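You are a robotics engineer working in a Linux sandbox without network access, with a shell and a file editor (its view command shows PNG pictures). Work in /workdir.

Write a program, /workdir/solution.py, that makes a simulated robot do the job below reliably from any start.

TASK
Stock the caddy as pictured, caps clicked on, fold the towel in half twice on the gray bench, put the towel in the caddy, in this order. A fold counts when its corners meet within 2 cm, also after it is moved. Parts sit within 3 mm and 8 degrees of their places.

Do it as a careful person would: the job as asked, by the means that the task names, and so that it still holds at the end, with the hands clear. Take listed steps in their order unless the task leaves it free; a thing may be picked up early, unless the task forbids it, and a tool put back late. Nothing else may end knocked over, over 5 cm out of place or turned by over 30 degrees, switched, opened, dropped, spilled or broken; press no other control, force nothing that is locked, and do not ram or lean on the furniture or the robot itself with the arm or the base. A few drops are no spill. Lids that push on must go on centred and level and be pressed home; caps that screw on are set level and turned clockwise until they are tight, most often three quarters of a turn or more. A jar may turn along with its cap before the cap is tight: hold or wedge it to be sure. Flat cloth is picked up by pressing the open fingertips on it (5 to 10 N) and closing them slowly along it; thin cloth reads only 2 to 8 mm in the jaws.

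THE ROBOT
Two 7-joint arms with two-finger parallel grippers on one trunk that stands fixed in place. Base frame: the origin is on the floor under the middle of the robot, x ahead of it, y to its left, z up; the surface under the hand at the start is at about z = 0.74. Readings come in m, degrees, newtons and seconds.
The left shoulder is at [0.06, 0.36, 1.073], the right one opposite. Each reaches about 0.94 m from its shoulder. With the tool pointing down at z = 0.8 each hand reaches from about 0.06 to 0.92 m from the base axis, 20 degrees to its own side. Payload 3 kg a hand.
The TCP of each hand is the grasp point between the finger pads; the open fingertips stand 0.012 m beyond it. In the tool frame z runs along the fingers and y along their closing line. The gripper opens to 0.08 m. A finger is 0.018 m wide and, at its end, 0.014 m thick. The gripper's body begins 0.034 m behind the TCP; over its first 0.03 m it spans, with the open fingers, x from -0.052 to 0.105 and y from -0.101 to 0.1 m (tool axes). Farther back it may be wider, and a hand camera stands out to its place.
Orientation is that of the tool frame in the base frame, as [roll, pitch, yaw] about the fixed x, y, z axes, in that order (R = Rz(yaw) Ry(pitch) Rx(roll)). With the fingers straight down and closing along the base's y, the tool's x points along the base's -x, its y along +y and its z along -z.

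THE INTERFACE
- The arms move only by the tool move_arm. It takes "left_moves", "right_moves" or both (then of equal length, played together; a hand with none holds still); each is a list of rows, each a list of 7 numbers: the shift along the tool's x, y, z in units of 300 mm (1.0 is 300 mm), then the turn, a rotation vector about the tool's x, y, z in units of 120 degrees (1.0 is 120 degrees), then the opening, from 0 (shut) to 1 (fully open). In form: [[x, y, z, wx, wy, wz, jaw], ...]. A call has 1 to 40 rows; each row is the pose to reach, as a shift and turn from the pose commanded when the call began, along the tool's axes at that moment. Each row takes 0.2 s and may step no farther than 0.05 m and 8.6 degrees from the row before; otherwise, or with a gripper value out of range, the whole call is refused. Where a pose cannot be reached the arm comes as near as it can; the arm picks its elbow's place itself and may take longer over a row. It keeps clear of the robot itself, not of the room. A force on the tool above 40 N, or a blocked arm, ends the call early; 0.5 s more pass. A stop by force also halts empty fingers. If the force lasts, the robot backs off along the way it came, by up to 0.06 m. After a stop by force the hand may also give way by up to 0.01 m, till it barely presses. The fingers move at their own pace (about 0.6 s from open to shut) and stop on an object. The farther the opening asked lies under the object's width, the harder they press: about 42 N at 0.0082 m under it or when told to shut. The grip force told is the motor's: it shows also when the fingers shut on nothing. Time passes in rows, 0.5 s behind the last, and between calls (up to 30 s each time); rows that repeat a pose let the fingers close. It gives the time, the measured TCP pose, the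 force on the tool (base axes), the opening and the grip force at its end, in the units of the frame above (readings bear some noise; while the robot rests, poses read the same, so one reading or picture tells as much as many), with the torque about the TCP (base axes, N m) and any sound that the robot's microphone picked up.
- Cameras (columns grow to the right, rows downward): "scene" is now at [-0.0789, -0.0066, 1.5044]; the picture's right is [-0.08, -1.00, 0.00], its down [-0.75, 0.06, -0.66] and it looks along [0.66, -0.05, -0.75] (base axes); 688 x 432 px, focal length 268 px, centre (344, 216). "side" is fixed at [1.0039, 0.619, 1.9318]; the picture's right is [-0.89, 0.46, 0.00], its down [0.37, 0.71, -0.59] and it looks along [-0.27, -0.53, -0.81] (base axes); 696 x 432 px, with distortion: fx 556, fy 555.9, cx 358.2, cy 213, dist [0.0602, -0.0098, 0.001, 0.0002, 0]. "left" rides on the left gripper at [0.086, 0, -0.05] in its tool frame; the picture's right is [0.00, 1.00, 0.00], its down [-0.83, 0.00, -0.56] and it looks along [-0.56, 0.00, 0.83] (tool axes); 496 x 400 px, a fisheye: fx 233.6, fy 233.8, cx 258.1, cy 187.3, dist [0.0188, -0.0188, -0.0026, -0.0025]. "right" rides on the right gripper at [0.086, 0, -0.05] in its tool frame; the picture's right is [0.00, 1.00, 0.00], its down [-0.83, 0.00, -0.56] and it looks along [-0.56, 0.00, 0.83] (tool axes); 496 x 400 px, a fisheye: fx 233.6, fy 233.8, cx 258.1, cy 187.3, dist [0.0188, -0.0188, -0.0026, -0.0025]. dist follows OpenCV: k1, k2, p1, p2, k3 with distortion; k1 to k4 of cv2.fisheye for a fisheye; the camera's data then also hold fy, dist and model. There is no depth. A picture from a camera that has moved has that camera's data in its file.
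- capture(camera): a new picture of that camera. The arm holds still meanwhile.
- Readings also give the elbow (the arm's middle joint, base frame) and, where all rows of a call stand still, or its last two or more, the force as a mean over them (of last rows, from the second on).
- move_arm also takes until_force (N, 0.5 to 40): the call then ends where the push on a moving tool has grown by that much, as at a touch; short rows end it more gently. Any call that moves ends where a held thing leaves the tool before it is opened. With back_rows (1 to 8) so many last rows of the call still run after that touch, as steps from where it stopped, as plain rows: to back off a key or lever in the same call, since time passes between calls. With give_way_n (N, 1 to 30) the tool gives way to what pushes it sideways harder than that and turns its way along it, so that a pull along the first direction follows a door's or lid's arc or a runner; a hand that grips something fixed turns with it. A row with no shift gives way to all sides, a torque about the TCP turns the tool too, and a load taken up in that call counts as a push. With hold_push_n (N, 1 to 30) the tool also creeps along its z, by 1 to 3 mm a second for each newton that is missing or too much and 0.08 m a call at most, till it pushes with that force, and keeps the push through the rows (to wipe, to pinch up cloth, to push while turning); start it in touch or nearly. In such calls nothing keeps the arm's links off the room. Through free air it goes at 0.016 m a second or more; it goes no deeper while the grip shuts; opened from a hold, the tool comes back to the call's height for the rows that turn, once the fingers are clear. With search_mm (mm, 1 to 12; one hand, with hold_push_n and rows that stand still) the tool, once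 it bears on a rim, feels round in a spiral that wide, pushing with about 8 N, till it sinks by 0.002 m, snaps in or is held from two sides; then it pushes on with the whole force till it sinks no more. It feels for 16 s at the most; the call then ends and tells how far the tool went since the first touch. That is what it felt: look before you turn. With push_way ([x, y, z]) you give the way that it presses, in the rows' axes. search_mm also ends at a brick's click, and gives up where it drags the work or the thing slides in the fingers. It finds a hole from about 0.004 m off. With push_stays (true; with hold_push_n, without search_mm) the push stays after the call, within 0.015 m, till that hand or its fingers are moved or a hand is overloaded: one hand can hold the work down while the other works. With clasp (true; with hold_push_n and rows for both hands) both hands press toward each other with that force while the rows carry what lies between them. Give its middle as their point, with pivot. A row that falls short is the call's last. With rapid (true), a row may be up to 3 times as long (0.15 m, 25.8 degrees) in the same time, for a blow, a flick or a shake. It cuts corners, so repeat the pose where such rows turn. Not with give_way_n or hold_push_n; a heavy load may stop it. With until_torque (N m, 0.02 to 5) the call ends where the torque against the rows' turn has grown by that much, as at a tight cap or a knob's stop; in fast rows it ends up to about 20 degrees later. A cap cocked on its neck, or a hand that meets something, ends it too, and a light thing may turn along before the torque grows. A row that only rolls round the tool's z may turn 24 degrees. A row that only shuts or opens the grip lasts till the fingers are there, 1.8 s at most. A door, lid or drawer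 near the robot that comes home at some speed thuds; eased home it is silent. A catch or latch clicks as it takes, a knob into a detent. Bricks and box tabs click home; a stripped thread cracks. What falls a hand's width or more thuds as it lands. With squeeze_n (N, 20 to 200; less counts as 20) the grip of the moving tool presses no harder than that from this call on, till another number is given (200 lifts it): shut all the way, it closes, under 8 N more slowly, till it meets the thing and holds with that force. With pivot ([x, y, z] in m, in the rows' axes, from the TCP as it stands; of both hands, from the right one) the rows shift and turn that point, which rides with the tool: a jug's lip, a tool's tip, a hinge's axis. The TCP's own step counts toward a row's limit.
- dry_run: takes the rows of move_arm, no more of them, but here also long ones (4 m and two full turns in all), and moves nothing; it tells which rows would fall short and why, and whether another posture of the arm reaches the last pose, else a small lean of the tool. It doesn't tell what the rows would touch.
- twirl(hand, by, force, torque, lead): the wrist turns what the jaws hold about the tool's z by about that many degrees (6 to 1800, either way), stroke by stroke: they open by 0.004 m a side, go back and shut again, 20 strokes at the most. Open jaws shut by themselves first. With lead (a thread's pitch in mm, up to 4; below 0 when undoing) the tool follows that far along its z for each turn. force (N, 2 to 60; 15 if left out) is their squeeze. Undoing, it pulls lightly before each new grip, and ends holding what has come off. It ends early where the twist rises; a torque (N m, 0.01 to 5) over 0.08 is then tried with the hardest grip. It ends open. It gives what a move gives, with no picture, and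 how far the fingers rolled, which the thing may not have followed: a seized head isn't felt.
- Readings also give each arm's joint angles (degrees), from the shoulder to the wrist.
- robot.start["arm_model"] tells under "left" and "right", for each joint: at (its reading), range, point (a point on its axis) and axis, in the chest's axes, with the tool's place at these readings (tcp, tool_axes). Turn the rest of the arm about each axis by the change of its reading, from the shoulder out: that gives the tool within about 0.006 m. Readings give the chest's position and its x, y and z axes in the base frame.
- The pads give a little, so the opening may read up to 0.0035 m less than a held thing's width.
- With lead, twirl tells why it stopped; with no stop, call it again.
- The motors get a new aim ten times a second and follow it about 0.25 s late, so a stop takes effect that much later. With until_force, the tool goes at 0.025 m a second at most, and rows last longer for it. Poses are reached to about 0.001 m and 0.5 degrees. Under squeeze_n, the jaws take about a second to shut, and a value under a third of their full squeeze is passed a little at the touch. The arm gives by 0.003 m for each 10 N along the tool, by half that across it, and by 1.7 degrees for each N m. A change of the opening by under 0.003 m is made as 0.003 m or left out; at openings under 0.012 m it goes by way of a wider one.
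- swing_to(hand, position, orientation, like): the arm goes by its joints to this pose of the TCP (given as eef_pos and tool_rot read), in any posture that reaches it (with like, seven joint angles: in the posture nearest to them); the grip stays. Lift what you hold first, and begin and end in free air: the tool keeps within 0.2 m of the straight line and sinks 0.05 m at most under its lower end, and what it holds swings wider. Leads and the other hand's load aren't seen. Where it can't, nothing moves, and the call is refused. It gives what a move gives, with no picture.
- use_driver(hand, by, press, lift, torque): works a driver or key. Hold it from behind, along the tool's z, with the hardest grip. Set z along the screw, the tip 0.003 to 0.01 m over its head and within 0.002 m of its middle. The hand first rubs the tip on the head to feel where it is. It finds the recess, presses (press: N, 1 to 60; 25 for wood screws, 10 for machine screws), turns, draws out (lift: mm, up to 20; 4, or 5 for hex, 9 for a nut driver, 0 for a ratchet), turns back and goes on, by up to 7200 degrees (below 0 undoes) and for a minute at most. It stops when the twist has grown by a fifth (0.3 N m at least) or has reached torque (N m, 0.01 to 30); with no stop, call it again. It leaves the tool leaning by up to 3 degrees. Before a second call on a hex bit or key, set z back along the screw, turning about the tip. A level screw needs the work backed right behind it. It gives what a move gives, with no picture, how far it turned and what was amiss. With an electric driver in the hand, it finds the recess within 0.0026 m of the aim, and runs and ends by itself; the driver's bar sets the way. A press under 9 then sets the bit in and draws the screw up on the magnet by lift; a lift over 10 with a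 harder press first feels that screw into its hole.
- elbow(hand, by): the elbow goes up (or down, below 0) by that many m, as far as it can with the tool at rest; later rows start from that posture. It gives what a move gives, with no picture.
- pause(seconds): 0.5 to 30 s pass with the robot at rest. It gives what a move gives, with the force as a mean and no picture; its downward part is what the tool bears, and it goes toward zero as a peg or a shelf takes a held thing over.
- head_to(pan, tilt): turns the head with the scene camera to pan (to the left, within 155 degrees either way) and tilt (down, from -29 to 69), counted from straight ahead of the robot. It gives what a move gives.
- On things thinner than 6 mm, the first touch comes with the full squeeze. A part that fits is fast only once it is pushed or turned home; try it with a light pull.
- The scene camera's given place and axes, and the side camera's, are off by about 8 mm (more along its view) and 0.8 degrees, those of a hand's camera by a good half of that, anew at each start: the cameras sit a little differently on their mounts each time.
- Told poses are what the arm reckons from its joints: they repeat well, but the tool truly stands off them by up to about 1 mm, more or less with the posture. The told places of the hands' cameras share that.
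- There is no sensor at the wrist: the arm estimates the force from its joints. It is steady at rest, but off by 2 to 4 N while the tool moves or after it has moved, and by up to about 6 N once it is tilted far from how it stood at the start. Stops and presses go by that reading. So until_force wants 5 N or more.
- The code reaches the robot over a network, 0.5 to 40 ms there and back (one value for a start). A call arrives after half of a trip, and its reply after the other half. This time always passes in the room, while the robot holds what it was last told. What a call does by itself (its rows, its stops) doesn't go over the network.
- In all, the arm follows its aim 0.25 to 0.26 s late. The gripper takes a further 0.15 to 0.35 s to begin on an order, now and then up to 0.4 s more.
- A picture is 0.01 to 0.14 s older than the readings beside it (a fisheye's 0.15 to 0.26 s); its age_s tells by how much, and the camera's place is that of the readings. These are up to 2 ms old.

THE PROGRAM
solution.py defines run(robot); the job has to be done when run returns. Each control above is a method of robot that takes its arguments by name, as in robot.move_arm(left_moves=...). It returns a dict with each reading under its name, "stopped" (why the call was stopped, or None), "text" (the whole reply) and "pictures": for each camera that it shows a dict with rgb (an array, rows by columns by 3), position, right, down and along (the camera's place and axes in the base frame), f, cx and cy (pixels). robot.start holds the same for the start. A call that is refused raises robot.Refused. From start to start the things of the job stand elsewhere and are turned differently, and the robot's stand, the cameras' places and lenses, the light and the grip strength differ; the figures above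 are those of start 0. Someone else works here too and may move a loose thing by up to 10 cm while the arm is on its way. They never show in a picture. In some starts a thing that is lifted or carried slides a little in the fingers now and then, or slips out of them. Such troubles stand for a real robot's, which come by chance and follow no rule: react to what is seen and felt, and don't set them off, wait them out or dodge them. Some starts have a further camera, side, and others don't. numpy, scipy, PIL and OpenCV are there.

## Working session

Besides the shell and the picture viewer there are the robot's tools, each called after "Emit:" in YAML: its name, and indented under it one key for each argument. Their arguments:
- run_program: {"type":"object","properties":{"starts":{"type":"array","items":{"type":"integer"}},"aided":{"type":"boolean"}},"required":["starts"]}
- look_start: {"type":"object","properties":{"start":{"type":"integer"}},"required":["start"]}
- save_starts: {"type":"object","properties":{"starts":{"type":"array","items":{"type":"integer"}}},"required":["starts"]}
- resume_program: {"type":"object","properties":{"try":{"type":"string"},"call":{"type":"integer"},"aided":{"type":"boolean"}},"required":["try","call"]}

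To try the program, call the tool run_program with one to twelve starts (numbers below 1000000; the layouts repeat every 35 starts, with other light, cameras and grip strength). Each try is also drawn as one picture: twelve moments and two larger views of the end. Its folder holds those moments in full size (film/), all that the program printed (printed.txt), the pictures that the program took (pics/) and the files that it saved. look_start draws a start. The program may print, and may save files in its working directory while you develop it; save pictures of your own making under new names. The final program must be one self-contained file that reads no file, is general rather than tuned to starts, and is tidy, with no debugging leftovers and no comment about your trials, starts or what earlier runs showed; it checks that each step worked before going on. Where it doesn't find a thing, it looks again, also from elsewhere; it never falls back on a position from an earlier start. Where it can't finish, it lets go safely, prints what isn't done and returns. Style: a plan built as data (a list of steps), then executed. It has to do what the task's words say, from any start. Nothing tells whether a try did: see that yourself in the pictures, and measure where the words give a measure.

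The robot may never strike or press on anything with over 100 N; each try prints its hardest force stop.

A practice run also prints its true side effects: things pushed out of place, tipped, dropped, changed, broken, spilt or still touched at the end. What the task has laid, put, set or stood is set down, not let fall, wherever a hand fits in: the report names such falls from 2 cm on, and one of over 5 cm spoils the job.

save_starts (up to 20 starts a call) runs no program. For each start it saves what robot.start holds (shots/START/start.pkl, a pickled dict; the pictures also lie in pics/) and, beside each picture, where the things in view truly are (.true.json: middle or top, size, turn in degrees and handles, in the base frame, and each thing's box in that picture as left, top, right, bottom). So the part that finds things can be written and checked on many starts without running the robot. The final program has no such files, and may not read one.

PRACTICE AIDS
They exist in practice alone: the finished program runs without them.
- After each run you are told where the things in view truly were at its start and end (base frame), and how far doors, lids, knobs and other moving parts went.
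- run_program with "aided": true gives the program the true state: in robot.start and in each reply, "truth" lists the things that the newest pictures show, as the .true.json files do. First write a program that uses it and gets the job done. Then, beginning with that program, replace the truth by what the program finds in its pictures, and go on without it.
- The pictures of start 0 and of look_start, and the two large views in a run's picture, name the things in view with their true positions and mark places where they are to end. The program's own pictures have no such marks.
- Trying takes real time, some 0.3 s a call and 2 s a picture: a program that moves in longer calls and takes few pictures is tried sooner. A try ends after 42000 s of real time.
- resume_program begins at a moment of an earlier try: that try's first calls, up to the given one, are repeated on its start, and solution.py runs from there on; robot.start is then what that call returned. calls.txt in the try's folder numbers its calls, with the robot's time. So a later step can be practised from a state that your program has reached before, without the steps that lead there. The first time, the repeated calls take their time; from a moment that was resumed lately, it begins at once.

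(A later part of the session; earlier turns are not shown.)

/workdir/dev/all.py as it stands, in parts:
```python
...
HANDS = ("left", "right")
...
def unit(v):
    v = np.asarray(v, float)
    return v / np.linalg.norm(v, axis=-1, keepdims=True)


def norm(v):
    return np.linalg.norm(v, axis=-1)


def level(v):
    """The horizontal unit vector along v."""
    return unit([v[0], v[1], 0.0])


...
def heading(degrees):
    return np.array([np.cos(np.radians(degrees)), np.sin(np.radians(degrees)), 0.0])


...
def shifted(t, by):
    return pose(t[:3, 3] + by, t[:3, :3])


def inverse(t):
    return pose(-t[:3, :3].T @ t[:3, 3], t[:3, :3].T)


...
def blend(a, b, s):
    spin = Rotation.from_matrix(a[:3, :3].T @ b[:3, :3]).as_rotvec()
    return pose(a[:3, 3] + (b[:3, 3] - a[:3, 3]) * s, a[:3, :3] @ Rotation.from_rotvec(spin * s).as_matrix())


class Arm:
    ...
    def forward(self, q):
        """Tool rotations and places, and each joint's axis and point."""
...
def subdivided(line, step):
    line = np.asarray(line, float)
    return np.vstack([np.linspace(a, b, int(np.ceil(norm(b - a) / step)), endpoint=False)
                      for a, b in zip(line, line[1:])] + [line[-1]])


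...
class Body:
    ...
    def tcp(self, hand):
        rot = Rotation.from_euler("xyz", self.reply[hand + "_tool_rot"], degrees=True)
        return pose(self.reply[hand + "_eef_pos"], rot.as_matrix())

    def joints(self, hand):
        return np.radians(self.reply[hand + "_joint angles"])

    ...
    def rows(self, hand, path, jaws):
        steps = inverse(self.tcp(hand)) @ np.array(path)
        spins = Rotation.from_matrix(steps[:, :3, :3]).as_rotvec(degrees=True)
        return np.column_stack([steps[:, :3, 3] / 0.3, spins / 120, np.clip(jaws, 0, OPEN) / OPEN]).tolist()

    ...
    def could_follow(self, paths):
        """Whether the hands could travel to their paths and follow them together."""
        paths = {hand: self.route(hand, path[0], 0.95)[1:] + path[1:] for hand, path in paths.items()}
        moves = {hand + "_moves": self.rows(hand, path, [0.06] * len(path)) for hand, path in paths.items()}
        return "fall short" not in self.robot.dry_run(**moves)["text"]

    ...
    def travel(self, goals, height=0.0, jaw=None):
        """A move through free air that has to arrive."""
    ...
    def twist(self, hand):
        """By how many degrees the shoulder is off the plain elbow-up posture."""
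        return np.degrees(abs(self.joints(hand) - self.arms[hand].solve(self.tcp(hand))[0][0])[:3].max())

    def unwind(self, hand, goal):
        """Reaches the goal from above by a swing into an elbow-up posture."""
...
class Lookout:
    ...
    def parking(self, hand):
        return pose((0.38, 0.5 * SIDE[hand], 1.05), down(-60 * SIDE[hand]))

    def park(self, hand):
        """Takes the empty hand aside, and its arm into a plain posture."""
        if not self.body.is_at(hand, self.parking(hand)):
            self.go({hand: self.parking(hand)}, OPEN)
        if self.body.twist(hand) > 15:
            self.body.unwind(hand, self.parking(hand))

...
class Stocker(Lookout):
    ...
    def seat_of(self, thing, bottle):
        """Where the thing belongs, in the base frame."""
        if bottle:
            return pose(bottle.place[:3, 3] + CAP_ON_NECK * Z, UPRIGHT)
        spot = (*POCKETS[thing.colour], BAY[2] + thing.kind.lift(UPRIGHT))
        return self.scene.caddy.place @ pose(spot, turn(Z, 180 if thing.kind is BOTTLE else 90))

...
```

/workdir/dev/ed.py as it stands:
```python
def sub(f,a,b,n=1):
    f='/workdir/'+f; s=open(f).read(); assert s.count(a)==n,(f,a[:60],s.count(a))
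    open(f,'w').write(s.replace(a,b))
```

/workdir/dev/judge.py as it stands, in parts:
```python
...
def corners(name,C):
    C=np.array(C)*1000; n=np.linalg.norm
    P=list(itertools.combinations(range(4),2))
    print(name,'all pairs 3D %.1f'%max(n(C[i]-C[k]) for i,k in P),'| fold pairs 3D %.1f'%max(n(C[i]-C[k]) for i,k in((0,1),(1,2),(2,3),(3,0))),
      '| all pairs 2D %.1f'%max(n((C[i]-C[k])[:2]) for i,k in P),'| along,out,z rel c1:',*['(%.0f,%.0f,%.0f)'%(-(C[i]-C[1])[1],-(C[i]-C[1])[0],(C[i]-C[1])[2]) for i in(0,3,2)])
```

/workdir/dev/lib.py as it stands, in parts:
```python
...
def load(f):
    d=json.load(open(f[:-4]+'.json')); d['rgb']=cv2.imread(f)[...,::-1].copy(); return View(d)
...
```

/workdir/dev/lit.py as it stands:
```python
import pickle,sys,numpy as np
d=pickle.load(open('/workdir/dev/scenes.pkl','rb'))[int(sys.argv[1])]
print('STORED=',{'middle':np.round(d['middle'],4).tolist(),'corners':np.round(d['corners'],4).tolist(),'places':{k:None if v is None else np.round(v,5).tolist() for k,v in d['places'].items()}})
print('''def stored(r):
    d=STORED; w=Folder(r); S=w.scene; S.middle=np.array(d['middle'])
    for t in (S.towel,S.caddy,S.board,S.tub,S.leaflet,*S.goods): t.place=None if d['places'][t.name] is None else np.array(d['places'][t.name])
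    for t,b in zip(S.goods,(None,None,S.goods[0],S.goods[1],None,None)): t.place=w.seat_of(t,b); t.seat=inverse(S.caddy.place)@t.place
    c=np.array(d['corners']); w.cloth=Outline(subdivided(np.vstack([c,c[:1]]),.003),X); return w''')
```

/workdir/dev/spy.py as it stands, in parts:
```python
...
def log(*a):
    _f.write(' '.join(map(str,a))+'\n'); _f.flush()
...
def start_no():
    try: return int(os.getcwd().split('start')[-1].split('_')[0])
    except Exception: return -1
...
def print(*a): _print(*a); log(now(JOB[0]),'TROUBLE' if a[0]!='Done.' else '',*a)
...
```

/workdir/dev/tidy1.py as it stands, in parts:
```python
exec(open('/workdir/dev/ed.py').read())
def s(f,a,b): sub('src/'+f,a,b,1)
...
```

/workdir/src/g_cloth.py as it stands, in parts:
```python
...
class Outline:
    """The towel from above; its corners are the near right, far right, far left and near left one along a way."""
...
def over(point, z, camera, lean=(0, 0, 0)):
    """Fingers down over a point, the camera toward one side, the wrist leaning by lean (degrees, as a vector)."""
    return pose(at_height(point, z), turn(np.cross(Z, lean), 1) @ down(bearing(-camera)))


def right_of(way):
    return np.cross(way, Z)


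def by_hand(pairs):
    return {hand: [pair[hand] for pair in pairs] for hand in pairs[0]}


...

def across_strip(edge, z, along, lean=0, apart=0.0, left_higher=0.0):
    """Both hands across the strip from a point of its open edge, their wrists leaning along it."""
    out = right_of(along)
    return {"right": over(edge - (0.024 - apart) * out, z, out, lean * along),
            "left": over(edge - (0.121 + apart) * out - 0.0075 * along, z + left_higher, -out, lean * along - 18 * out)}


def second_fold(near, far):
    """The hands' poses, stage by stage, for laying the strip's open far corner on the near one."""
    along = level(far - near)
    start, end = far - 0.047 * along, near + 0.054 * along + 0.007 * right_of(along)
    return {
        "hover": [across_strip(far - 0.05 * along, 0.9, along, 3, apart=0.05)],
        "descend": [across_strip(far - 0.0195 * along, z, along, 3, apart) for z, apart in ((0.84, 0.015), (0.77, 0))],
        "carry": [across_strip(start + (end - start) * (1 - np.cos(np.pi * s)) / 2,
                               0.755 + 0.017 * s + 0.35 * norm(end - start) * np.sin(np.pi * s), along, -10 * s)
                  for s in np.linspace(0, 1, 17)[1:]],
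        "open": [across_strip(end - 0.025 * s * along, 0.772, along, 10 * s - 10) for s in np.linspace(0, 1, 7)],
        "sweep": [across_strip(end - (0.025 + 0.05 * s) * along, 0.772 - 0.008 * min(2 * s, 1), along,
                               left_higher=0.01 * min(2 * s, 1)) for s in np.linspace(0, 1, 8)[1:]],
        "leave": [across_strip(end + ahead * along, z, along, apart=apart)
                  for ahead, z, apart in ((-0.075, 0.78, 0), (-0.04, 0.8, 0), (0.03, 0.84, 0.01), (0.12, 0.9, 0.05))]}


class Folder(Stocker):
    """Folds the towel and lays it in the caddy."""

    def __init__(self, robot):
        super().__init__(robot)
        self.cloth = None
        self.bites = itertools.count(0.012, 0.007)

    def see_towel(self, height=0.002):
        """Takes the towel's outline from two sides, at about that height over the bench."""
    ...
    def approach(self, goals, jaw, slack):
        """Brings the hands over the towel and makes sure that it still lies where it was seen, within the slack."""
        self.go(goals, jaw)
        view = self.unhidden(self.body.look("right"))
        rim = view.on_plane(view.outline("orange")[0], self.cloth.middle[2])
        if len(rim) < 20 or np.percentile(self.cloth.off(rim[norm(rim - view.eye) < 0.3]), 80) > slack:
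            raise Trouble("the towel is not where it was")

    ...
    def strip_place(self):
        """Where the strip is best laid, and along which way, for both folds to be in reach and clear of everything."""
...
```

```bash
cd /workdir && cat dev/ed.py && python - <<'P'
exec(open('dev/ed.py').read())
f='src/g_cloth.py'
sub(f,'''def across_strip(edge, z, along, lean=0, apart=0.0, left_higher=0.0):
    """Both hands across the strip from a point of its open edge, their wrists leaning along it."""
    out = right_of(along)
    return {"right": over(edge - (0.024 - apart) * out, z, out, lean * along),''','''def across_strip(edge, z, along, lean=0, apart=0.0, left_higher=0.0, splay=0):
    """Both hands across the strip from a point of its open edge, their wrists leaning along it and apart."""
    out = right_of(along)
    return {"right": over(edge - (0.024 - apart) * out, z, out, lean * along + splay * out),''',1)
old=open(f).read()
a=old.index('def second_fold(near, far):'); b=old.index('class Folder(Stocker):')
new='''def second_fold(near, far, splay=0):
    """The hands' poses, stage by stage, for laying the strip's open far corner on the near one."""
    along = level(far - near)
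    start, end = far - 0.047 * along, near + 0.054 * along + 0.007 * right_of(along)

    def hands(edge, z, lean=0, **how):
        return across_strip(edge, z, along, lean, splay=splay, **how)

    return {
        "hover": [hands(far - 0.05 * along, 0.9, 3, apart=0.05)],
        "descend": [hands(far - 0.0195 * along, z, 3, apart=apart) for z, apart in ((0.84, 0.015), (0.77, 0))],
        "carry": [hands(start + (end - start) * (1 - np.cos(np.pi * s)) / 2,
                        0.755 + 0.017 * s + 0.35 * norm(end - start) * np.sin(np.pi * s), -10 * s)
                  for s in np.linspace(0, 1, 17)[1:]],
        "open": [hands(end - 0.025 * s * along, 0.772, 10 * s - 10) for s in np.linspace(0, 1, 7)],
        "sweep": [hands(end - (0.025 + 0.05 * s) * along, 0.772 - 0.008 * min(2 * s, 1),
                        left_higher=0.01 * min(2 * s, 1)) for s in np.linspace(0, 1, 8)[1:]],
        "leave": [hands(end + ahead * along, z, apart=apart)
                  for ahead, z, apart in ((-0.075, 0.78, 0), (-0.04, 0.8, 0), (0.03, 0.84, 0.01), (0.12, 0.9, 0.05))]}


'''
open(f,'w').write(old[:a]+new+old[b:])
P
(python dev/lit.py 12; cat <<'E'
def trial(r):
    w=stored(r); b=w.body
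    w.cloth.middle=w.scene.middle+(-.02,.02,0); w.cloth.along=heading(35)
    strip=w.see_towel(0.004); near,far=strip.corners[:2]
    for h in HANDS: w.park(h)
    log('twist',[b.twist(h) for h in HANDS])
    def dry(paths):
        moves={h+'_moves':b.rows(h,p,[.06]*len(p)) for h,p in paths.items()}
        return r.dry_run(**moves)['text'].replace('\n',' | ')[:200]
    for sp in (0,6,12,16):
        st=second_fold(near,far,sp); log('park',sp,b.could_follow(by_hand(st['hover']+st['descend']+st['carry']+st['sweep'][-1:])))
    w.approach(second_fold(near,far)['hover'][0],.058,.02)
    log([b.reply[h+'_joint angles'] for h in HANDS])
    def table():
      for sp in (0,4,8,12,16):
        st=second_fold(near,far,sp); log(sp,dry(by_hand(st['descend']+st['carry']+st['sweep'][-1:])))
    table()
    for h,by in (('right',-.05),('right',.1),('left',.05),('left',-.1)):
        try: b.reply=r.elbow(hand=h,by=by)
        except Exception as e: log(e)
        log(h,by,b.reply[h+'_joint angles'],b.reply[h+'_elbow']); table()
E
) | dev/mk2.sh
```

```text
def sub(f,a,b,n=1):
    f='/workdir/'+f; s=open(f).read(); assert s.count(a)==n,(f,a[:60],s.count(a))
    open(f,'w').write(s.replace(a,b))
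```

Emit:
resume_program:
  try: "078_start1202"
  call: 474
  aided: true

```text
start 1202: the program ran to its end; ended at 801 s after 43 calls; force stops 0; side effects: none; picture: runs/082_start1202/film.png
truly, at the start (base frame, m): polish bottle middle [0.664, 0.086, 0.758], turned 93.0 degrees; cleaner bottle middle [0.537, 0.08, 0.795], turned -91.0 degrees; red buffing block middle [0.551, 0.181, 0.752], turned -173.0 degrees; blue buffing block middle [0.534, -0.059, 0.752], turned -153.0 degrees; black bottle cap middle [0.449, 0.06, 0.76], turned 0.0 degrees; black bottle cap middle [0.573, -0.017, 0.76], turned 101.0 degrees; towel middle [0.517, -0.27, 0.741], its own corners [[0.343, -0.091, 0.741], [0.342, -0.433, 0.741], [0.683, -0.443, 0.741], [0.684, -0.099, 0.741]], 100% lying open; gray bench top [0.697, -0.27, 0.74], turned 90.0 degrees; caddy top [0.531, -0.6, 0.746], turned -90.0 degrees; care goods board middle [0.474, 0.059, 0.746], turned -89.0 degrees; caddy middle [0.502, -0.6, 0.752], turned -90.0 degrees; towel tub middle [0.765, 0.184, 0.77], turned -94.0 degrees
truly, at the end (base frame, m): polish bottle middle [0.38, -0.512, 0.789], turned -89.0 degrees; cleaner bottle middle [0.38, -0.569, 0.789], turned -88.0 degrees; red buffing block middle [0.38, -0.629, 0.776], turned 90.0 degrees; black bottle cap middle [0.38, -0.569, 0.83], turned -109.0 degrees; black bottle cap middle [0.38, -0.512, 0.83], turned 119.0 degrees; towel middle [0.501, -0.254, 0.742], its own corners [[0.694, -0.217, 0.741], [0.413, -0.413, 0.741], [0.405, -0.417, 0.742], [0.686, -0.223, 0.743]], 54% lying open; gray bench top [0.697, -0.27, 0.74], turned 90.0 degrees; caddy top [0.531, -0.599, 0.746], turned -90.0 degrees; care kit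 leaflet middle [0.888, -0.244, 0.873], turned -73.0 degrees; care goods board middle [0.474, 0.059, 0.746], turned -89.0 degrees; towel tub middle [0.765, 0.184, 0.77], turned -94.0 degrees; caddy middle [0.502, -0.599, 0.752], turned -90.0 degrees
```

```bash
cd /workdir && cut -c1-230 runs/082_start1202/log.txt | sed 's/\([0-9]\+\), \([0-9]\+, \)\+/\1../'
```

```text
#6 t785   towel [353.7, 166.8, 345.9, 166.8] misfit 12 dir 35 -1,-1 1,-1
twist [np.float64(3.725823145481053), np.float64(2.758235908624544)]
park 0 True
park 6 False
park 12 False
park 16 True
[[15.8, 32.2, 28.0, 110.7, -16.1, 24.7, -3.8], [-1.1, 25.5, 10.8, 110.2, -8.3, 48.0, -110.0]]
0 left hand would fall short: row 2 (row 2: the arm would meet the other arm; short by 0.025 m and 0.0 degrees; another posture of the arm reaches the last pose)
4 left hand would fall short: row 2 (row 2: the arm would meet the other arm; short by 0.013 m and 0.0 degrees; another posture of the arm reaches the last pose)
8 left hand would fall short: row 3..18 (row 3: the arm would meet the other arm; short by 0.021 m and 3.0 degrees; another posture of the arm reaches t
12 left hand would fall short: row 9..18 (row 9: the arm would meet the other arm; short by 0.019 m and 1.0 degrees; another posture of the arm reaches the last pose)
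16 every row is in reach
right -0.05 [-41.7, 42.1, 57.7, 107.5, -43.5, 58.9, -88.5] [0.2891, -0.471, 1.2779]
0 every row is in reach
4 every row is in reach
8 every row is in reach
12 every row is in reach
16 every row is in reach
  #26 t798 elbow right hand out of reach, approached as far as the arm can: row 1
right 0.1 [-5.9, 26.0, 16.0, 110.0, -11.2, 48.4, -108.1] [0.271, -0.3591, 1.3218]
0 left hand would fall short: row 2 (row 2: the arm would meet the other arm; short by 0.025 m and 0.0 degrees; another posture of the arm reaches the last pose)
4 every row is in reach
8 left hand would fall short: row 4..18 (row 4: the arm would meet the other arm; short by 0.012 m and 0.0 degrees; another posture of the arm reaches the 
12 left hand would fall short: row 9..18 (row 9: the arm would meet the other arm; short by 0.017 m and 0.0 degrees; another posture of the arm reaches the last pose)
16 every row is in reach
  #32 t799 elbow left hand out of reach, approached as far as the arm can: row 1
left 0.05 [22.0, 30.6, 21.7, 111.0, -8.3, 24.0, -9.1] [0.2589, 0.247, 1.3061]
0 left hand would fall short: row 2 (row 2: the arm would meet the other arm; short by 0.013 m and 0.0 degrees; another posture of the arm reaches the last pose)
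4 every row is in reach
8 left hand would fall short: row 4..18 (row 4: the arm would meet the other arm; short by 0.012 m and 0.0 degrees; another posture of the arm reaches the 
12 left hand would fall short: row 9..18 (row 9: the arm would meet the other arm; short by 0.014 m and 0.0 degrees; another posture of the arm reaches the last pose)
16 every row is in reach
left -0.1 [-16.4, 59.7, 68.5, 105.8, -69.0, 46.0, 24.9] [0.358, 0.3679, 1.2071]
0 left hand would fall short: row 2 (row 2: the arm would meet the other arm; short by 0.013 m and 0.0 degrees; another posture of the arm reaches the last pose)
4 every row is in reach
8 left hand would fall short: row 4..18 (row 4: the arm would meet the other arm; short by 0.012 m and 0.0 degrees; another posture of the arm reaches the 
12 left hand would fall short: row 9..18 (row 9: the arm would meet the other arm; short by 0.017 m and 0.0 degrees; another posture of the arm reaches the last pose)
16 every row is in reach
R 1202
END calls 44 cpu 1
```

```bash
cd /workdir && cp dev/src_075/g_cloth.py src/g_cloth.py && diff -r dev/src_075 src; cat > dev/litall.py <<'P'
import pickle,sys,numpy as np
D=pickle.load(open('/workdir/dev/scenes.pkl','rb'))
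print('STORED=',{k:{'middle':np.round(d['middle'],4).tolist(),'corners':np.round(d['corners'],4).tolist(),'places':{k:None if v is None else np.round(v,5).tolist() for k,v in d['places'].items()}} for k,d in D.items()})
print('''def stored(r):
    d=STORED[start_no()%35]; w=Folder(r); S=w.scene; S.middle=np.array(d['middle'])
    for t in (S.towel,S.caddy,S.board,S.tub,S.leaflet,*S.goods): t.place=None if d['places'][t.name] is None else np.array(d['places'][t.name])
    for t,b in zip(S.goods,(None,None,S.goods[0],S.goods[1],None,None)): t.place=w.seat_of(t,b); t.seat=inverse(S.caddy.place)@t.place
    c=np.array(d['corners']); w.cloth=Outline(subdivided(np.vstack([c,c[:1]]),.003),X); return w''')
P
(python dev/litall.py; cat <<'E'
def trial(r):
    w=stored(r); b=w.body
    for h in HANDS: b.travel({h:w.parking(h)},1.05); b.unwind(h,w.parking(h))
    middle,along=w.strip_place(); edge=middle+.083*right_of(along); out=right_of(along)
    st=second_fold(edge-.175*along,edge+.175*along)
    def dry(closer):
        way=st['descend']+st['carry']+st['sweep'][-1:]
        way=[{h:blend(b.tcp(h),way[0][h],s) for h in HANDS} for s in (.33,.66)]+way[:1]+[{h:blend(way[0][h],way[1][h],s) for h in HANDS} for s in (.2,.4,.6,.8)]+way[1:]
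        paths=by_hand(way); paths['left']=[shifted(p,closer*out) for p in paths['left']]
        t=r.dry_run(**{h+'_moves':b.rows(h,p,[.06]*len(p)) for h,p in paths.items()})['text']
        return 'ok' if 'fall short' not in t else t[0]+t.split('(row ')[1].split(':')[0]+('O' if 'other arm' in t else 'B' if 'body' in t else '?')
    def side():
        q=b.joints('right'); P=b.arms['right'].forward(q[None])[3][0]; n=np.cross(P[5]-P[0],Z)
        return 'side%.0f q%s'%(1000*(P[3]-P[0])@unit(n),np.round(np.degrees(q)).astype(int).tolist())
    b.travel(st['hover'][0],.95,.058)
    for k in range(3):
        log(side(),[dry(c) for c in (0,.004,.008,.012,.016)])
        if k<2: b.reply=r.elbow(hand='right',by=-.03)
E
) | dev/mk2.sh
```

```text
(no output)
```

Emit:
run_program:
  starts: [12,22,23,24,32,1,4,8]
  aided: true

```text
start 12: the program ran to its end; ended at 29 s after 53 calls; force stops 0; side effects: none; picture: runs/083_start12/film.png
truly, at the start (base frame, m): polish bottle middle [0.664, 0.086, 0.758], turned 93.0 degrees; cleaner bottle middle [0.537, 0.08, 0.795], turned -91.0 degrees; red buffing block middle [0.551, 0.181, 0.752], turned -173.0 degrees; blue buffing block middle [0.534, -0.059, 0.752], turned -153.0 degrees; black bottle cap middle [0.449, 0.06, 0.76], turned 0.0 degrees; black bottle cap middle [0.573, -0.017, 0.76], turned 101.0 degrees; towel middle [0.517, -0.27, 0.741], its own corners [[0.343, -0.091, 0.741], [0.342, -0.433, 0.741], [0.683, -0.443, 0.741], [0.684, -0.099, 0.741]], 100% lying open; gray bench top [0.697, -0.27, 0.74], turned 90.0 degrees; caddy top [0.531, -0.6, 0.746], turned -90.0 degrees; caddy middle [0.502, -0.6, 0.752], turned -90.0 degrees; care goods board middle [0.474, 0.059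, 0.746], turned -89.0 degrees; towel tub middle [0.765, 0.184, 0.77], turned -94.0 degrees
truly, at the end (base frame, m): polish bottle middle [0.664, 0.086, 0.758], turned 93.0 degrees; cleaner bottle middle [0.537, 0.08, 0.795], turned -91.0 degrees; red buffing block middle [0.551, 0.181, 0.752], turned -173.0 degrees; blue buffing block middle [0.534, -0.059, 0.752], turned -153.0 degrees; black bottle cap middle [0.449, 0.06, 0.76], turned 0.0 degrees; black bottle cap middle [0.573, -0.017, 0.76], turned 101.0 degrees; towel middle [0.517, -0.27, 0.741], its own corners [[0.343, -0.091, 0.741], [0.342, -0.433, 0.741], [0.683, -0.443, 0.741], [0.684, -0.099, 0.741]], 100% lying open; gray bench top [0.697, -0.27, 0.74], turned 90.0 degrees; caddy top [0.531, -0.6, 0.746], turned -90.0 degrees; care goods board middle [0.474, 0.059, 0.746], turned -89.0 degrees; care kit leaflet middle [0.888, -0.244, 0.873], turned -73.0 degrees; towel tub middle [0.765, 0.184, 0.77], turned -94.0 degrees; caddy middle [0.502, -0.6, 0.752], turned -90.0 degrees

start 22: the program ran to its end; ended at 30 s after 58 calls; force stops 0; side effects: none; picture: runs/083_start22/film.png
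truly, at the start (base frame, m): polish bottle middle [0.315, 0.101, 0.795], turned 27.0 degrees; cleaner bottle middle [0.509, 0.025, 0.795], turned -60.0 degrees; red buffing block middle [0.319, -0.018, 0.782], turned -61.0 degrees; blue buffing block middle [0.407, -0.075, 0.753], turned 34.0 degrees; black bottle cap middle [0.431, -0.032, 0.748], turned -163.0 degrees; black bottle cap middle [0.453, 0.016, 0.76], turned -100.0 degrees; towel middle [0.467, -0.27, 0.741], its own corners [[0.295, -0.09, 0.741], [0.292, -0.433, 0.741], [0.633, -0.443, 0.741], [0.634, -0.099, 0.741]], 100% lying open; gray bench top [0.647, -0.27, 0.74], turned 90.0 degrees; caddy top [0.481, -0.6, 0.746], turned -90.0 degrees; caddy middle [0.452, -0.6, 0.752], turned -90.0 degrees; care kit leaflet middle [0.841, -0.276, 0.873], turned -82.0 degrees; care goods board middle [0.393, 0.058, 0.746], turned -84.0 degrees; towel tub middle [0.669, 0.213, 0.77], turned -99.0 degrees
truly, at the end (base frame, m): polish bottle middle [0.315, 0.101, 0.795], turned 27.0 degrees; cleaner bottle middle [0.509, 0.025, 0.795], turned -60.0 degrees; red buffing block middle [0.319, -0.018, 0.782], turned -61.0 degrees; blue buffing block middle [0.407, -0.075, 0.753], turned 34.0 degrees; black bottle cap middle [0.431, -0.032, 0.748], turned -163.0 degrees; black bottle cap middle [0.453, 0.016, 0.76], turned -100.0 degrees; towel middle [0.467, -0.27, 0.741], its own corners [[0.295, -0.09, 0.741], [0.292, -0.433, 0.741], [0.633, -0.443, 0.741], [0.634, -0.099, 0.741]], 100% lying open; gray bench top [0.647, -0.27, 0.74], turned 90.0 degrees; caddy top [0.481, -0.6, 0.746], turned -90.0 degrees; care kit leaflet middle [0.841, -0.276, 0.873], turned -82.0 degrees; care goods board middle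 [0.393, 0.058, 0.746], turned -84.0 degrees; towel tub middle [0.669, 0.213, 0.77], turned -99.0 degrees; caddy middle [0.452, -0.6, 0.752], turned -90.0 degrees

start 23: the program ran to its end; ended at 25 s after 30 calls; force stops 0; side effects: none; picture: runs/083_start23/film.png
truly, at the start (base frame, m): polish bottle middle [0.622, 0.133, 0.795], turned -174.0 degrees; cleaner bottle middle [0.689, 0.03, 0.758], turned 95.0 degrees; red buffing block middle [0.465, 0.055, 0.782], turned -6.0 degrees; blue buffing block middle [0.465, 0.178, 0.752], turned 171.0 degrees; black bottle cap middle [0.485, -0.038, 0.754], turned -169.0 degrees; black bottle cap middle [0.577, 0.046, 0.76], turned -121.0 degrees; towel middle [0.567, -0.27, 0.741], its own corners [[0.393, -0.091, 0.741], [0.392, -0.433, 0.741], [0.733, -0.443, 0.741], [0.734, -0.099, 0.741]], 100% lying open; gray bench top [0.747, -0.27, 0.74], turned 90.0 degrees; caddy top [0.581, -0.6, 0.746], turned -90.0 degrees; care goods board middle [0.513, 0.056, 0.746], turned -85.0 degrees; caddy middle [0.552, -0.6, 0.752], turned -90.0 degrees
truly, at the end (base frame, m): polish bottle middle [0.622, 0.133, 0.795], turned -174.0 degrees; cleaner bottle middle [0.689, 0.03, 0.758], turned 95.0 degrees; red buffing block middle [0.465, 0.055, 0.782], turned -6.0 degrees; blue buffing block middle [0.465, 0.178, 0.752], turned 171.0 degrees; black bottle cap middle [0.485, -0.038, 0.754], turned -169.0 degrees; black bottle cap middle [0.577, 0.046, 0.76], turned -121.0 degrees; towel middle [0.567, -0.27, 0.741], its own corners [[0.393, -0.091, 0.741], [0.392, -0.433, 0.741], [0.733, -0.443, 0.741], [0.734, -0.099, 0.741]], 100% lying open; gray bench top [0.747, -0.27, 0.74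], turned 90.0 degrees; caddy top [0.581, -0.6, 0.746], turned -90.0 degrees; care goods board middle [0.513, 0.056, 0.746], turned -85.0 degrees; care kit leaflet middle [0.919, -0.236, 0.873], turned -78.0 degrees; towel tub middle [0.802, 0.236, 0.77], turned -103.0 degrees; caddy middle [0.552, -0.6, 0.752], turned -90.0 degrees

start 24: the program ran to its end; ended at 27 s after 30 calls; force stops 0; side effects: none; picture: runs/083_start24/film.png
truly, at the start (base frame, m): polish bottle middle [0.501, -0.102, 0.759], turned 171.0 degrees; cleaner bottle middle [0.419, -0.019, 0.795], turned 136.0 degrees; red buffing block middle [0.524, 0.066, 0.782], turned -49.0 degrees; blue buffing block middle [0.399, 0.046, 0.782], turned -11.0 degrees; black bottle cap middle [0.613, 0.083, 0.753], turned -94.0 degrees; black bottle cap middle [0.345, -0.024, 0.754], turned 49.0 degrees; towel middle [0.517, -0.27, 0.741], its own corners [[0.343, -0.091, 0.741], [0.342, -0.433, 0.741], [0.683, -0.443, 0.741], [0.684, -0.099, 0.741]], 100% lying open; gray bench top [0.697, -0.27, 0.74], turned 90.0 degrees; caddy top [0.531, -0.6, 0.746], turned -90.0 degrees; care goods board middle [0.477, 0.05, 0.746], turned -90.0 degrees; caddy middle [0.502, -0.6, 0.752], turned -90.0 degrees; towel tub middle [0.794, 0.191, 0.77], turned -64.0 degrees
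truly, at the end (base frame, m): polish bottle middle [0.501, -0.102, 0.759], turned 171.0 degrees; cleaner bottle middle [0.419, -0.019, 0.795], turned 136.0 degrees; red buffing block middle [0.524, 0.066, 0.782], turned -49.0 degrees; blue buffing block middle [0.399, 0.046, 0.782], turned -11.0 degrees; black bottle cap middle [0.613, 0.083, 0.753], turned -94.0 degrees; black bottle cap middle [0.345, -0.024, 0.754], turned 49.0 degrees; towel middle [0.517, -0.27, 0.741], its own corners [[0.343, -0.091, 0.741], [0.342, -0.433, 0.741], [0.683, -0.443, 0.741], [0.684, -0.099, 0.741]], 100% lying open; gray bench top [0.697, -0.27, 0.74], turned 90.0 degrees; caddy top [0.531, -0.6, 0.746], turned -90.0 degrees; care goods board middle [0.477, 0.05, 0.746], turned -90.0 degrees; care kit leaflet middle [0.889, -0.334, 0.873], turned -104.0 degrees; towel tub middle [0.794, 0.191, 0.77], turned -64.0 degrees; caddy middle [0.502, -0.6, 0.752], turned -90.0 degrees

start 32: the program ran to its end; ended at 26 s after 30 calls; force stops 0; side effects: none; picture: runs/083_start32/film.png
truly, at the start (base frame, m): polish bottle middle [0.428, 0.132, 0.795], turned 167.0 degrees; cleaner bottle middle [0.586, 0.048, 0.758], turned -104.0 degrees; red buffing block middle [0.44, 0.239, 0.76], turned -104.0 degrees; blue buffing block middle [0.359, 0.14, 0.782], turned -153.0 degrees; black bottle cap middle [0.301, 0.176, 0.754], turned -78.0 degrees; black bottle cap middle [0.459, 0.005, 0.754], turned 8.0 degrees; towel middle [0.467, -0.22, 0.741], its own corners [[0.293, -0.041, 0.741], [0.292, -0.383, 0.741], [0.633, -0.393, 0.741], [0.634, -0.049, 0.741]], 100% lying open; gray bench top [0.647, -0.22, 0.74], turned 90.0 degrees; caddy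 top [0.481, -0.55, 0.746], turned -90.0 degrees; caddy middle [0.452, -0.55, 0.752], turned -90.0 degrees; towel tub middle [0.71, 0.244, 0.77], turned -114.0 degrees; care goods board middle [0.419, 0.109, 0.746], turned -104.0 degrees
truly, at the end (base frame, m): polish bottle middle [0.428, 0.132, 0.795], turned 167.0 degrees; cleaner bottle middle [0.586, 0.048, 0.758], turned -104.0 degrees; red buffing block middle [0.44, 0.239, 0.76], turned -104.0 degrees; blue buffing block middle [0.359, 0.14, 0.782], turned -153.0 degrees; black bottle cap middle [0.301, 0.176, 0.754], turned -78.0 degrees; black bottle cap middle [0.459, 0.005, 0.754], turned 8.0 degrees; towel middle [0.467, -0.22, 0.741], its own corners [[0.293, -0.041, 0.741], [0.292, -0.383, 0.741], [0.633, -0.393, 0.741], [0.634, -0.049, 0.741]], 100% lying open; gray bench top [0.647, -0.22, 0.74], turned 90.0 degrees; caddy top [0.481, -0.55, 0.746], turned -90.0 degrees; care kit leaflet middle [0.826, -0.329, 0.873], turned -104.0 degrees; care goods board middle [0.419, 0.109, 0.746], turned -104.0 degrees; towel tub middle [0.71, 0.244, 0.77], turned -114.0 degrees; caddy middle [0.452, -0.55, 0.752], turned -90.0 degrees

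start 1: the program ran to its end; ended at 26 s after 30 calls; force stops 0; side effects: none; picture: runs/083_start1/film.png
truly, at the start (base frame, m): polish bottle middle [0.592, 0.138, 0.795], turned 46.0 degrees; cleaner bottle middle [0.669, 0.043, 0.758], turned 89.0 degrees; red buffing block middle [0.495, -0.033, 0.753], turned -175.0 degrees; blue buffing block middle [0.418, -0.041, 0.754], turned -171.0 degrees; black bottle cap middle [0.343, 0.1, 0.748], turned 22.0 degrees; black bottle cap middle [0.503, 0.06, 0.76], turned 71.0 degrees; towel middle [0.517, -0.221, 0.741], its own corners [[0.344, -0.043, 0.741], [0.342, -0.383, 0.741], [0.683, -0.393, 0.741], [0.684, -0.049, 0.741]], 100% lying open; gray bench top [0.697, -0.22, 0.74], turned 90.0 degrees; caddy top [0.531, -0.55, 0.746], turned -90.0 degrees; care goods board middle [0.477, 0.1, 0.746], turned -90.0 degrees; caddy middle [0.502, -0.55, 0.752], turned -90.0 degrees; towel tub middle [0.65, 0.283, 0.77], turned -81.0 degrees
truly, at the end (base frame, m): polish bottle middle [0.592, 0.138, 0.795], turned 46.0 degrees; cleaner bottle middle [0.669, 0.043, 0.758], turned 89.0 degrees; red buffing block middle [0.495, -0.033, 0.753], turned -175.0 degrees; blue buffing block middle [0.418, -0.041, 0.754], turned -171.0 degrees; black bottle cap middle [0.343, 0.1, 0.748], turned 22.0 degrees; black bottle cap middle [0.503, 0.06, 0.76], turned 71.0 degrees; towel middle [0.517, -0.221, 0.741], its own corners [[0.344, -0.043, 0.741], [0.342, -0.383, 0.741], [0.683, -0.393, 0.741], [0.684, -0.049, 0.741]], 100% lying open; gray bench top [0.697, -0.22, 0.74], turned 90.0 degrees; caddy top [0.531, -0.55, 0.746], turned -90.0 degrees; care goods board middle [0.477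, 0.1, 0.746], turned -90.0 degrees; care kit leaflet middle [0.884, -0.354, 0.873], turned -69.0 degrees; towel tub middle [0.65, 0.283, 0.77], turned -81.0 degrees; caddy middle [0.502, -0.55, 0.752], turned -90.0 degrees

start 4: the program did not end by itself; ended at 11 s after 6 calls; force stops 0; side effects: none; picture: runs/083_start4/film.png
truly, at the start (base frame, m): polish bottle middle [0.477, 0.108, 0.795], turned -7.0 degrees; cleaner bottle middle [0.641, 0.073, 0.795], turned -121.0 degrees; red buffing block middle [0.501, 0.03, 0.782], turned 31.0 degrees; blue buffing block middle [0.66, 0.195, 0.77], turned -91.0 degrees; black bottle cap middle [0.448, 0.194, 0.748], turned -67.0 degrees; black bottle cap middle [0.394, 0.192, 0.748], turned -125.0 degrees; towel middle [0.567, -0.22, 0.741], its own corners [[0.393, -0.041, 0.741], [0.392, -0.383, 0.741], [0.733, -0.393, 0.741], [0.734, -0.049, 0.741]], 100% lying open; gray bench top [0.747, -0.22, 0.74], turned 90.0 degrees; caddy top [0.581, -0.55, 0.746], turned -90.0 degrees; caddy middle [0.552, -0.55, 0.752], turned -90.0 degrees; care goods board middle [0.527, 0.1, 0.746], turned -90.0 degrees
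truly, at the end (base frame, m): polish bottle middle [0.477, 0.108, 0.795], turned -7.0 degrees; cleaner bottle middle [0.641, 0.073, 0.795], turned -121.0 degrees; red buffing block middle [0.501, 0.03, 0.782], turned 31.0 degrees; blue buffing block middle [0.66, 0.195, 0.77], turned -91.0 degrees; black bottle cap middle [0.448, 0.194, 0.748], turned -67.0 degrees; black bottle cap middle [0.394, 0.192, 0.748], turned -125.0 degrees; towel middle [0.567, -0.22, 0.741], its own corners [[0.393, -0.041, 0.741], [0.392, -0.383, 0.741], [0.733, -0.393, 0.741], [0.734, -0.049, 0.741]], 100% lying open; gray bench top [0.747, -0.22, 0.74], turned 90.0 degrees; caddy top [0.581, -0.55, 0.746], turned -90.0 degrees; caddy middle [0.552, -0.55, 0.752], turned -90.0 degrees

start 8: the program did not end by itself; ended at 11 s after 6 calls; force stops 0; side effects: none; picture: runs/083_start8/film.png
truly, at the start (base frame, m): polish bottle middle [0.58, 0.21, 0.758], turned 78.0 degrees; cleaner bottle middle [0.448, 0.199, 0.795], turned 134.0 degrees; red buffing block middle [0.399, 0.144, 0.782], turned -96.0 degrees; blue buffing block middle [0.599, 0.135, 0.76], turned 23.0 degrees; black bottle cap middle [0.308, 0.129, 0.76], turned 24.0 degrees; black bottle cap middle [0.353, 0.243, 0.748], turned -16.0 degrees; towel middle [0.467, -0.17, 0.741], its own corners [[0.293, 0.009, 0.741], [0.292, -0.333, 0.741], [0.633, -0.343, 0.741], [0.634, 0.001, 0.741]], 100% lying open; gray bench top [0.647, -0.17, 0.74], turned 90.0 degrees; caddy top [0.481, -0.5, 0.746], turned -90.0 degrees; caddy middle [0.452, -0.5, 0.752], turned -90.0 degrees; care goods board middle [0.418, 0.155, 0.746], turned -82.0 degrees; towel tub middle [0.723, 0.293,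 0.77], turned -99.0 degrees; care kit leaflet middle [0.81, -0.101, 0.873], turned -72.0 degrees
truly, at the end (base frame, m): polish bottle middle [0.58, 0.21, 0.758], turned 78.0 degrees; cleaner bottle middle [0.448, 0.199, 0.795], turned 134.0 degrees; red buffing block middle [0.399, 0.144, 0.782], turned -96.0 degrees; blue buffing block middle [0.599, 0.135, 0.76], turned 23.0 degrees; black bottle cap middle [0.308, 0.129, 0.76], turned 24.0 degrees; black bottle cap middle [0.353, 0.243, 0.748], turned -16.0 degrees; towel middle [0.467, -0.17, 0.741], its own corners [[0.293, 0.009, 0.741], [0.292, -0.333, 0.741], [0.633, -0.343, 0.741], [0.634, 0.001, 0.741]], 100% lying open; gray bench top [0.647, -0.17, 0.74], turned 90.0 degrees; caddy top [0.481, -0.5, 0.746], turned -90.0 degrees; caddy middle [0.452, -0.5, 0.752], turned -90.0 degrees
```

```bash
cd /workdir && for s in 4 8; do echo == $s; ls -la runs/083_start$s; cat runs/083_start$s/printed.txt runs/083_start$s/log.txt runs/083_start$s/calls.txt | cut -c1-300; done; for s in 12 22 23 24 32 1; do echo == $s; cut -c1-200 runs/083_start$s/log.txt; done; free -m; df -h /workdir /tmp; du -sh runs; nproc
```

```text
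== 4
total 1296
drwxr-xr-x   4 agent agent    4096 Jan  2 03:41 .
drwxr-xr-x 359 agent agent   12288 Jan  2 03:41 ..
-rw-r--r--   1 agent agent     104 Jan  1  1970 calls.txt
drwxr-xr-x   2 agent agent    4096 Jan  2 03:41 film
-rw-r--r--   1 agent agent 1117006 Jan  1  1970 film.png
-rw-r--r--   1 agent agent       0 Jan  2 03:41 log.txt
drwxr-xr-x   2 agent agent    4096 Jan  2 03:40 pics
-rw-r--r--   1 agent agent       0 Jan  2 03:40 printed.txt
-rw-r--r--   1 agent agent  178340 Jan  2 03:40 solution.py
1 3.4 s move_arm
2 5.3 s swing_to
3 6.1 s move_arm
4 8.8 s move_arm
5 10.1 s swing_to
6 10.8 s move_arm
== 8
total 1284
drwxr-xr-x   4 agent agent    4096 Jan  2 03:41 .
drwxr-xr-x 359 agent agent   12288 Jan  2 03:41 ..
-rw-r--r--   1 agent agent     104 Jan  1  1970 calls.txt
drwxr-xr-x   2 agent agent    4096 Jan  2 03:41 film
-rw-r--r--   1 agent agent 1105771 Jan  1  1970 film.png
-rw-r--r--   1 agent agent       0 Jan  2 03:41 log.txt
drwxr-xr-x   2 agent agent    4096 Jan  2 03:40 pics
-rw-r--r--   1 agent agent       0 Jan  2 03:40 printed.txt
-rw-r--r--   1 agent agent  178340 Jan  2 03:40 solution.py
1 3.6 s move_arm
2 5.2 s swing_to
3 6.0 s move_arm
4 8.7 s move_arm
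5 10.0 s swing_to
6 10.7 s move_arm
== 12
side15 q[-5, 16, 12, 125, -4, 43, -75] ['ok', 'ok', 'ok', 'ok', 'ok']
side105 q[-48, 28, 57, 124, -31, 48, -57] ['ok', 'ok', 'ok', 'ok', 'ok']
side157 q[-59, 40, 69, 122, -46, 55, -48] ['ok', 'ok', 'ok', 'ok', 'ok']
R 12 strip[-30.0, 100.0]@-5
END calls 54 cpu 9
== 22
side16 q[-2, 19, 12, 121, -6, 44, -91] ['ok', 'ok', 'ok', 'ok', 'ok']
side107 q[-43, 31, 55, 119, -34, 50, -73] ['ok', 'ok', 'ok', 'ok', 'ok']
side154 q[-53, 41, 67, 118, -47, 57, -65] ['ok', 'ok', 'ok', 'ok', 'ok']
R 22 strip[0.0, 80.0]@15
END calls 59 cpu 8
== 23
side24 q[0, 26, 13, 109, -8, 49, -93] ['ok', 'ok', 'ok', 'ok', 'ok']
side105 q[-32, 37, 49, 107, -34, 55, -76] ['ok', 'ok', 'ok', 'ok', 'ok']
side147 q[-42, 47, 63, 106, -48, 62, -69] ['ok', 'ok', 'ok', 'ok', 'ok']
R 23 strip[-60.0, 100.0]@20
END calls 31 cpu 7
== 24
side21 q[-3, 21, 13, 117, -6, 46, -76] ['ok', 'ok', 'ok', 'ok', 'ok']
side103 q[-39, 32, 51, 116, -32, 51, -59] ['ok', 'ok', 'ok', 'ok', 'ok']
side152 q[-50, 43, 65, 114, -46, 58, -51] ['ok', 'ok', 'ok', 'ok', 'ok']
R 24 strip[-10.0, 120.0]@0
END calls 31 cpu 8
== 32
side25 q[0, 22, 15, 115, -8, 46, -80] ['ok', 'ok', 'ok', 'ok', 'ok']
side105 q[-33, 33, 51, 114, -33, 52, -64] ['ok', 'ok', 'ok', 'ok', 'ok']
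side147 q[-42, 43, 63, 112, -46, 58, -56] ['ok', 'ok', 'ok', 'ok', 'ok']
R 32 strip[20.0, 100.0]@10
END calls 31 cpu 7
== 1
side27 q[2, 26, 15, 110, -10, 48, -92] ['ok', 'ok', 'ok', 'ok', 'ok']
side110 q[-30, 37, 51, 108, -36, 56, -76] ['ok', 'ok', 'ok', 'ok', 'ok']
side143 q[-37, 45, 61, 107, -46, 61, -70] ['ok', 'ok', 'ok', 'ok', 'ok']
R 1 strip[-30.0, 80.0]@25
END calls 31 cpu 7
               total        used        free      shared  buff/cache   available
Mem:            3984         342        3620          13         244        3642
Swap:              0           0           0
Filesystem      Size  Used Avail Use% Mounted on
/dev/vda        252G   14G   68G  17% /
/dev/vda        252G   14G   68G  17% /
11G	runs
2
```

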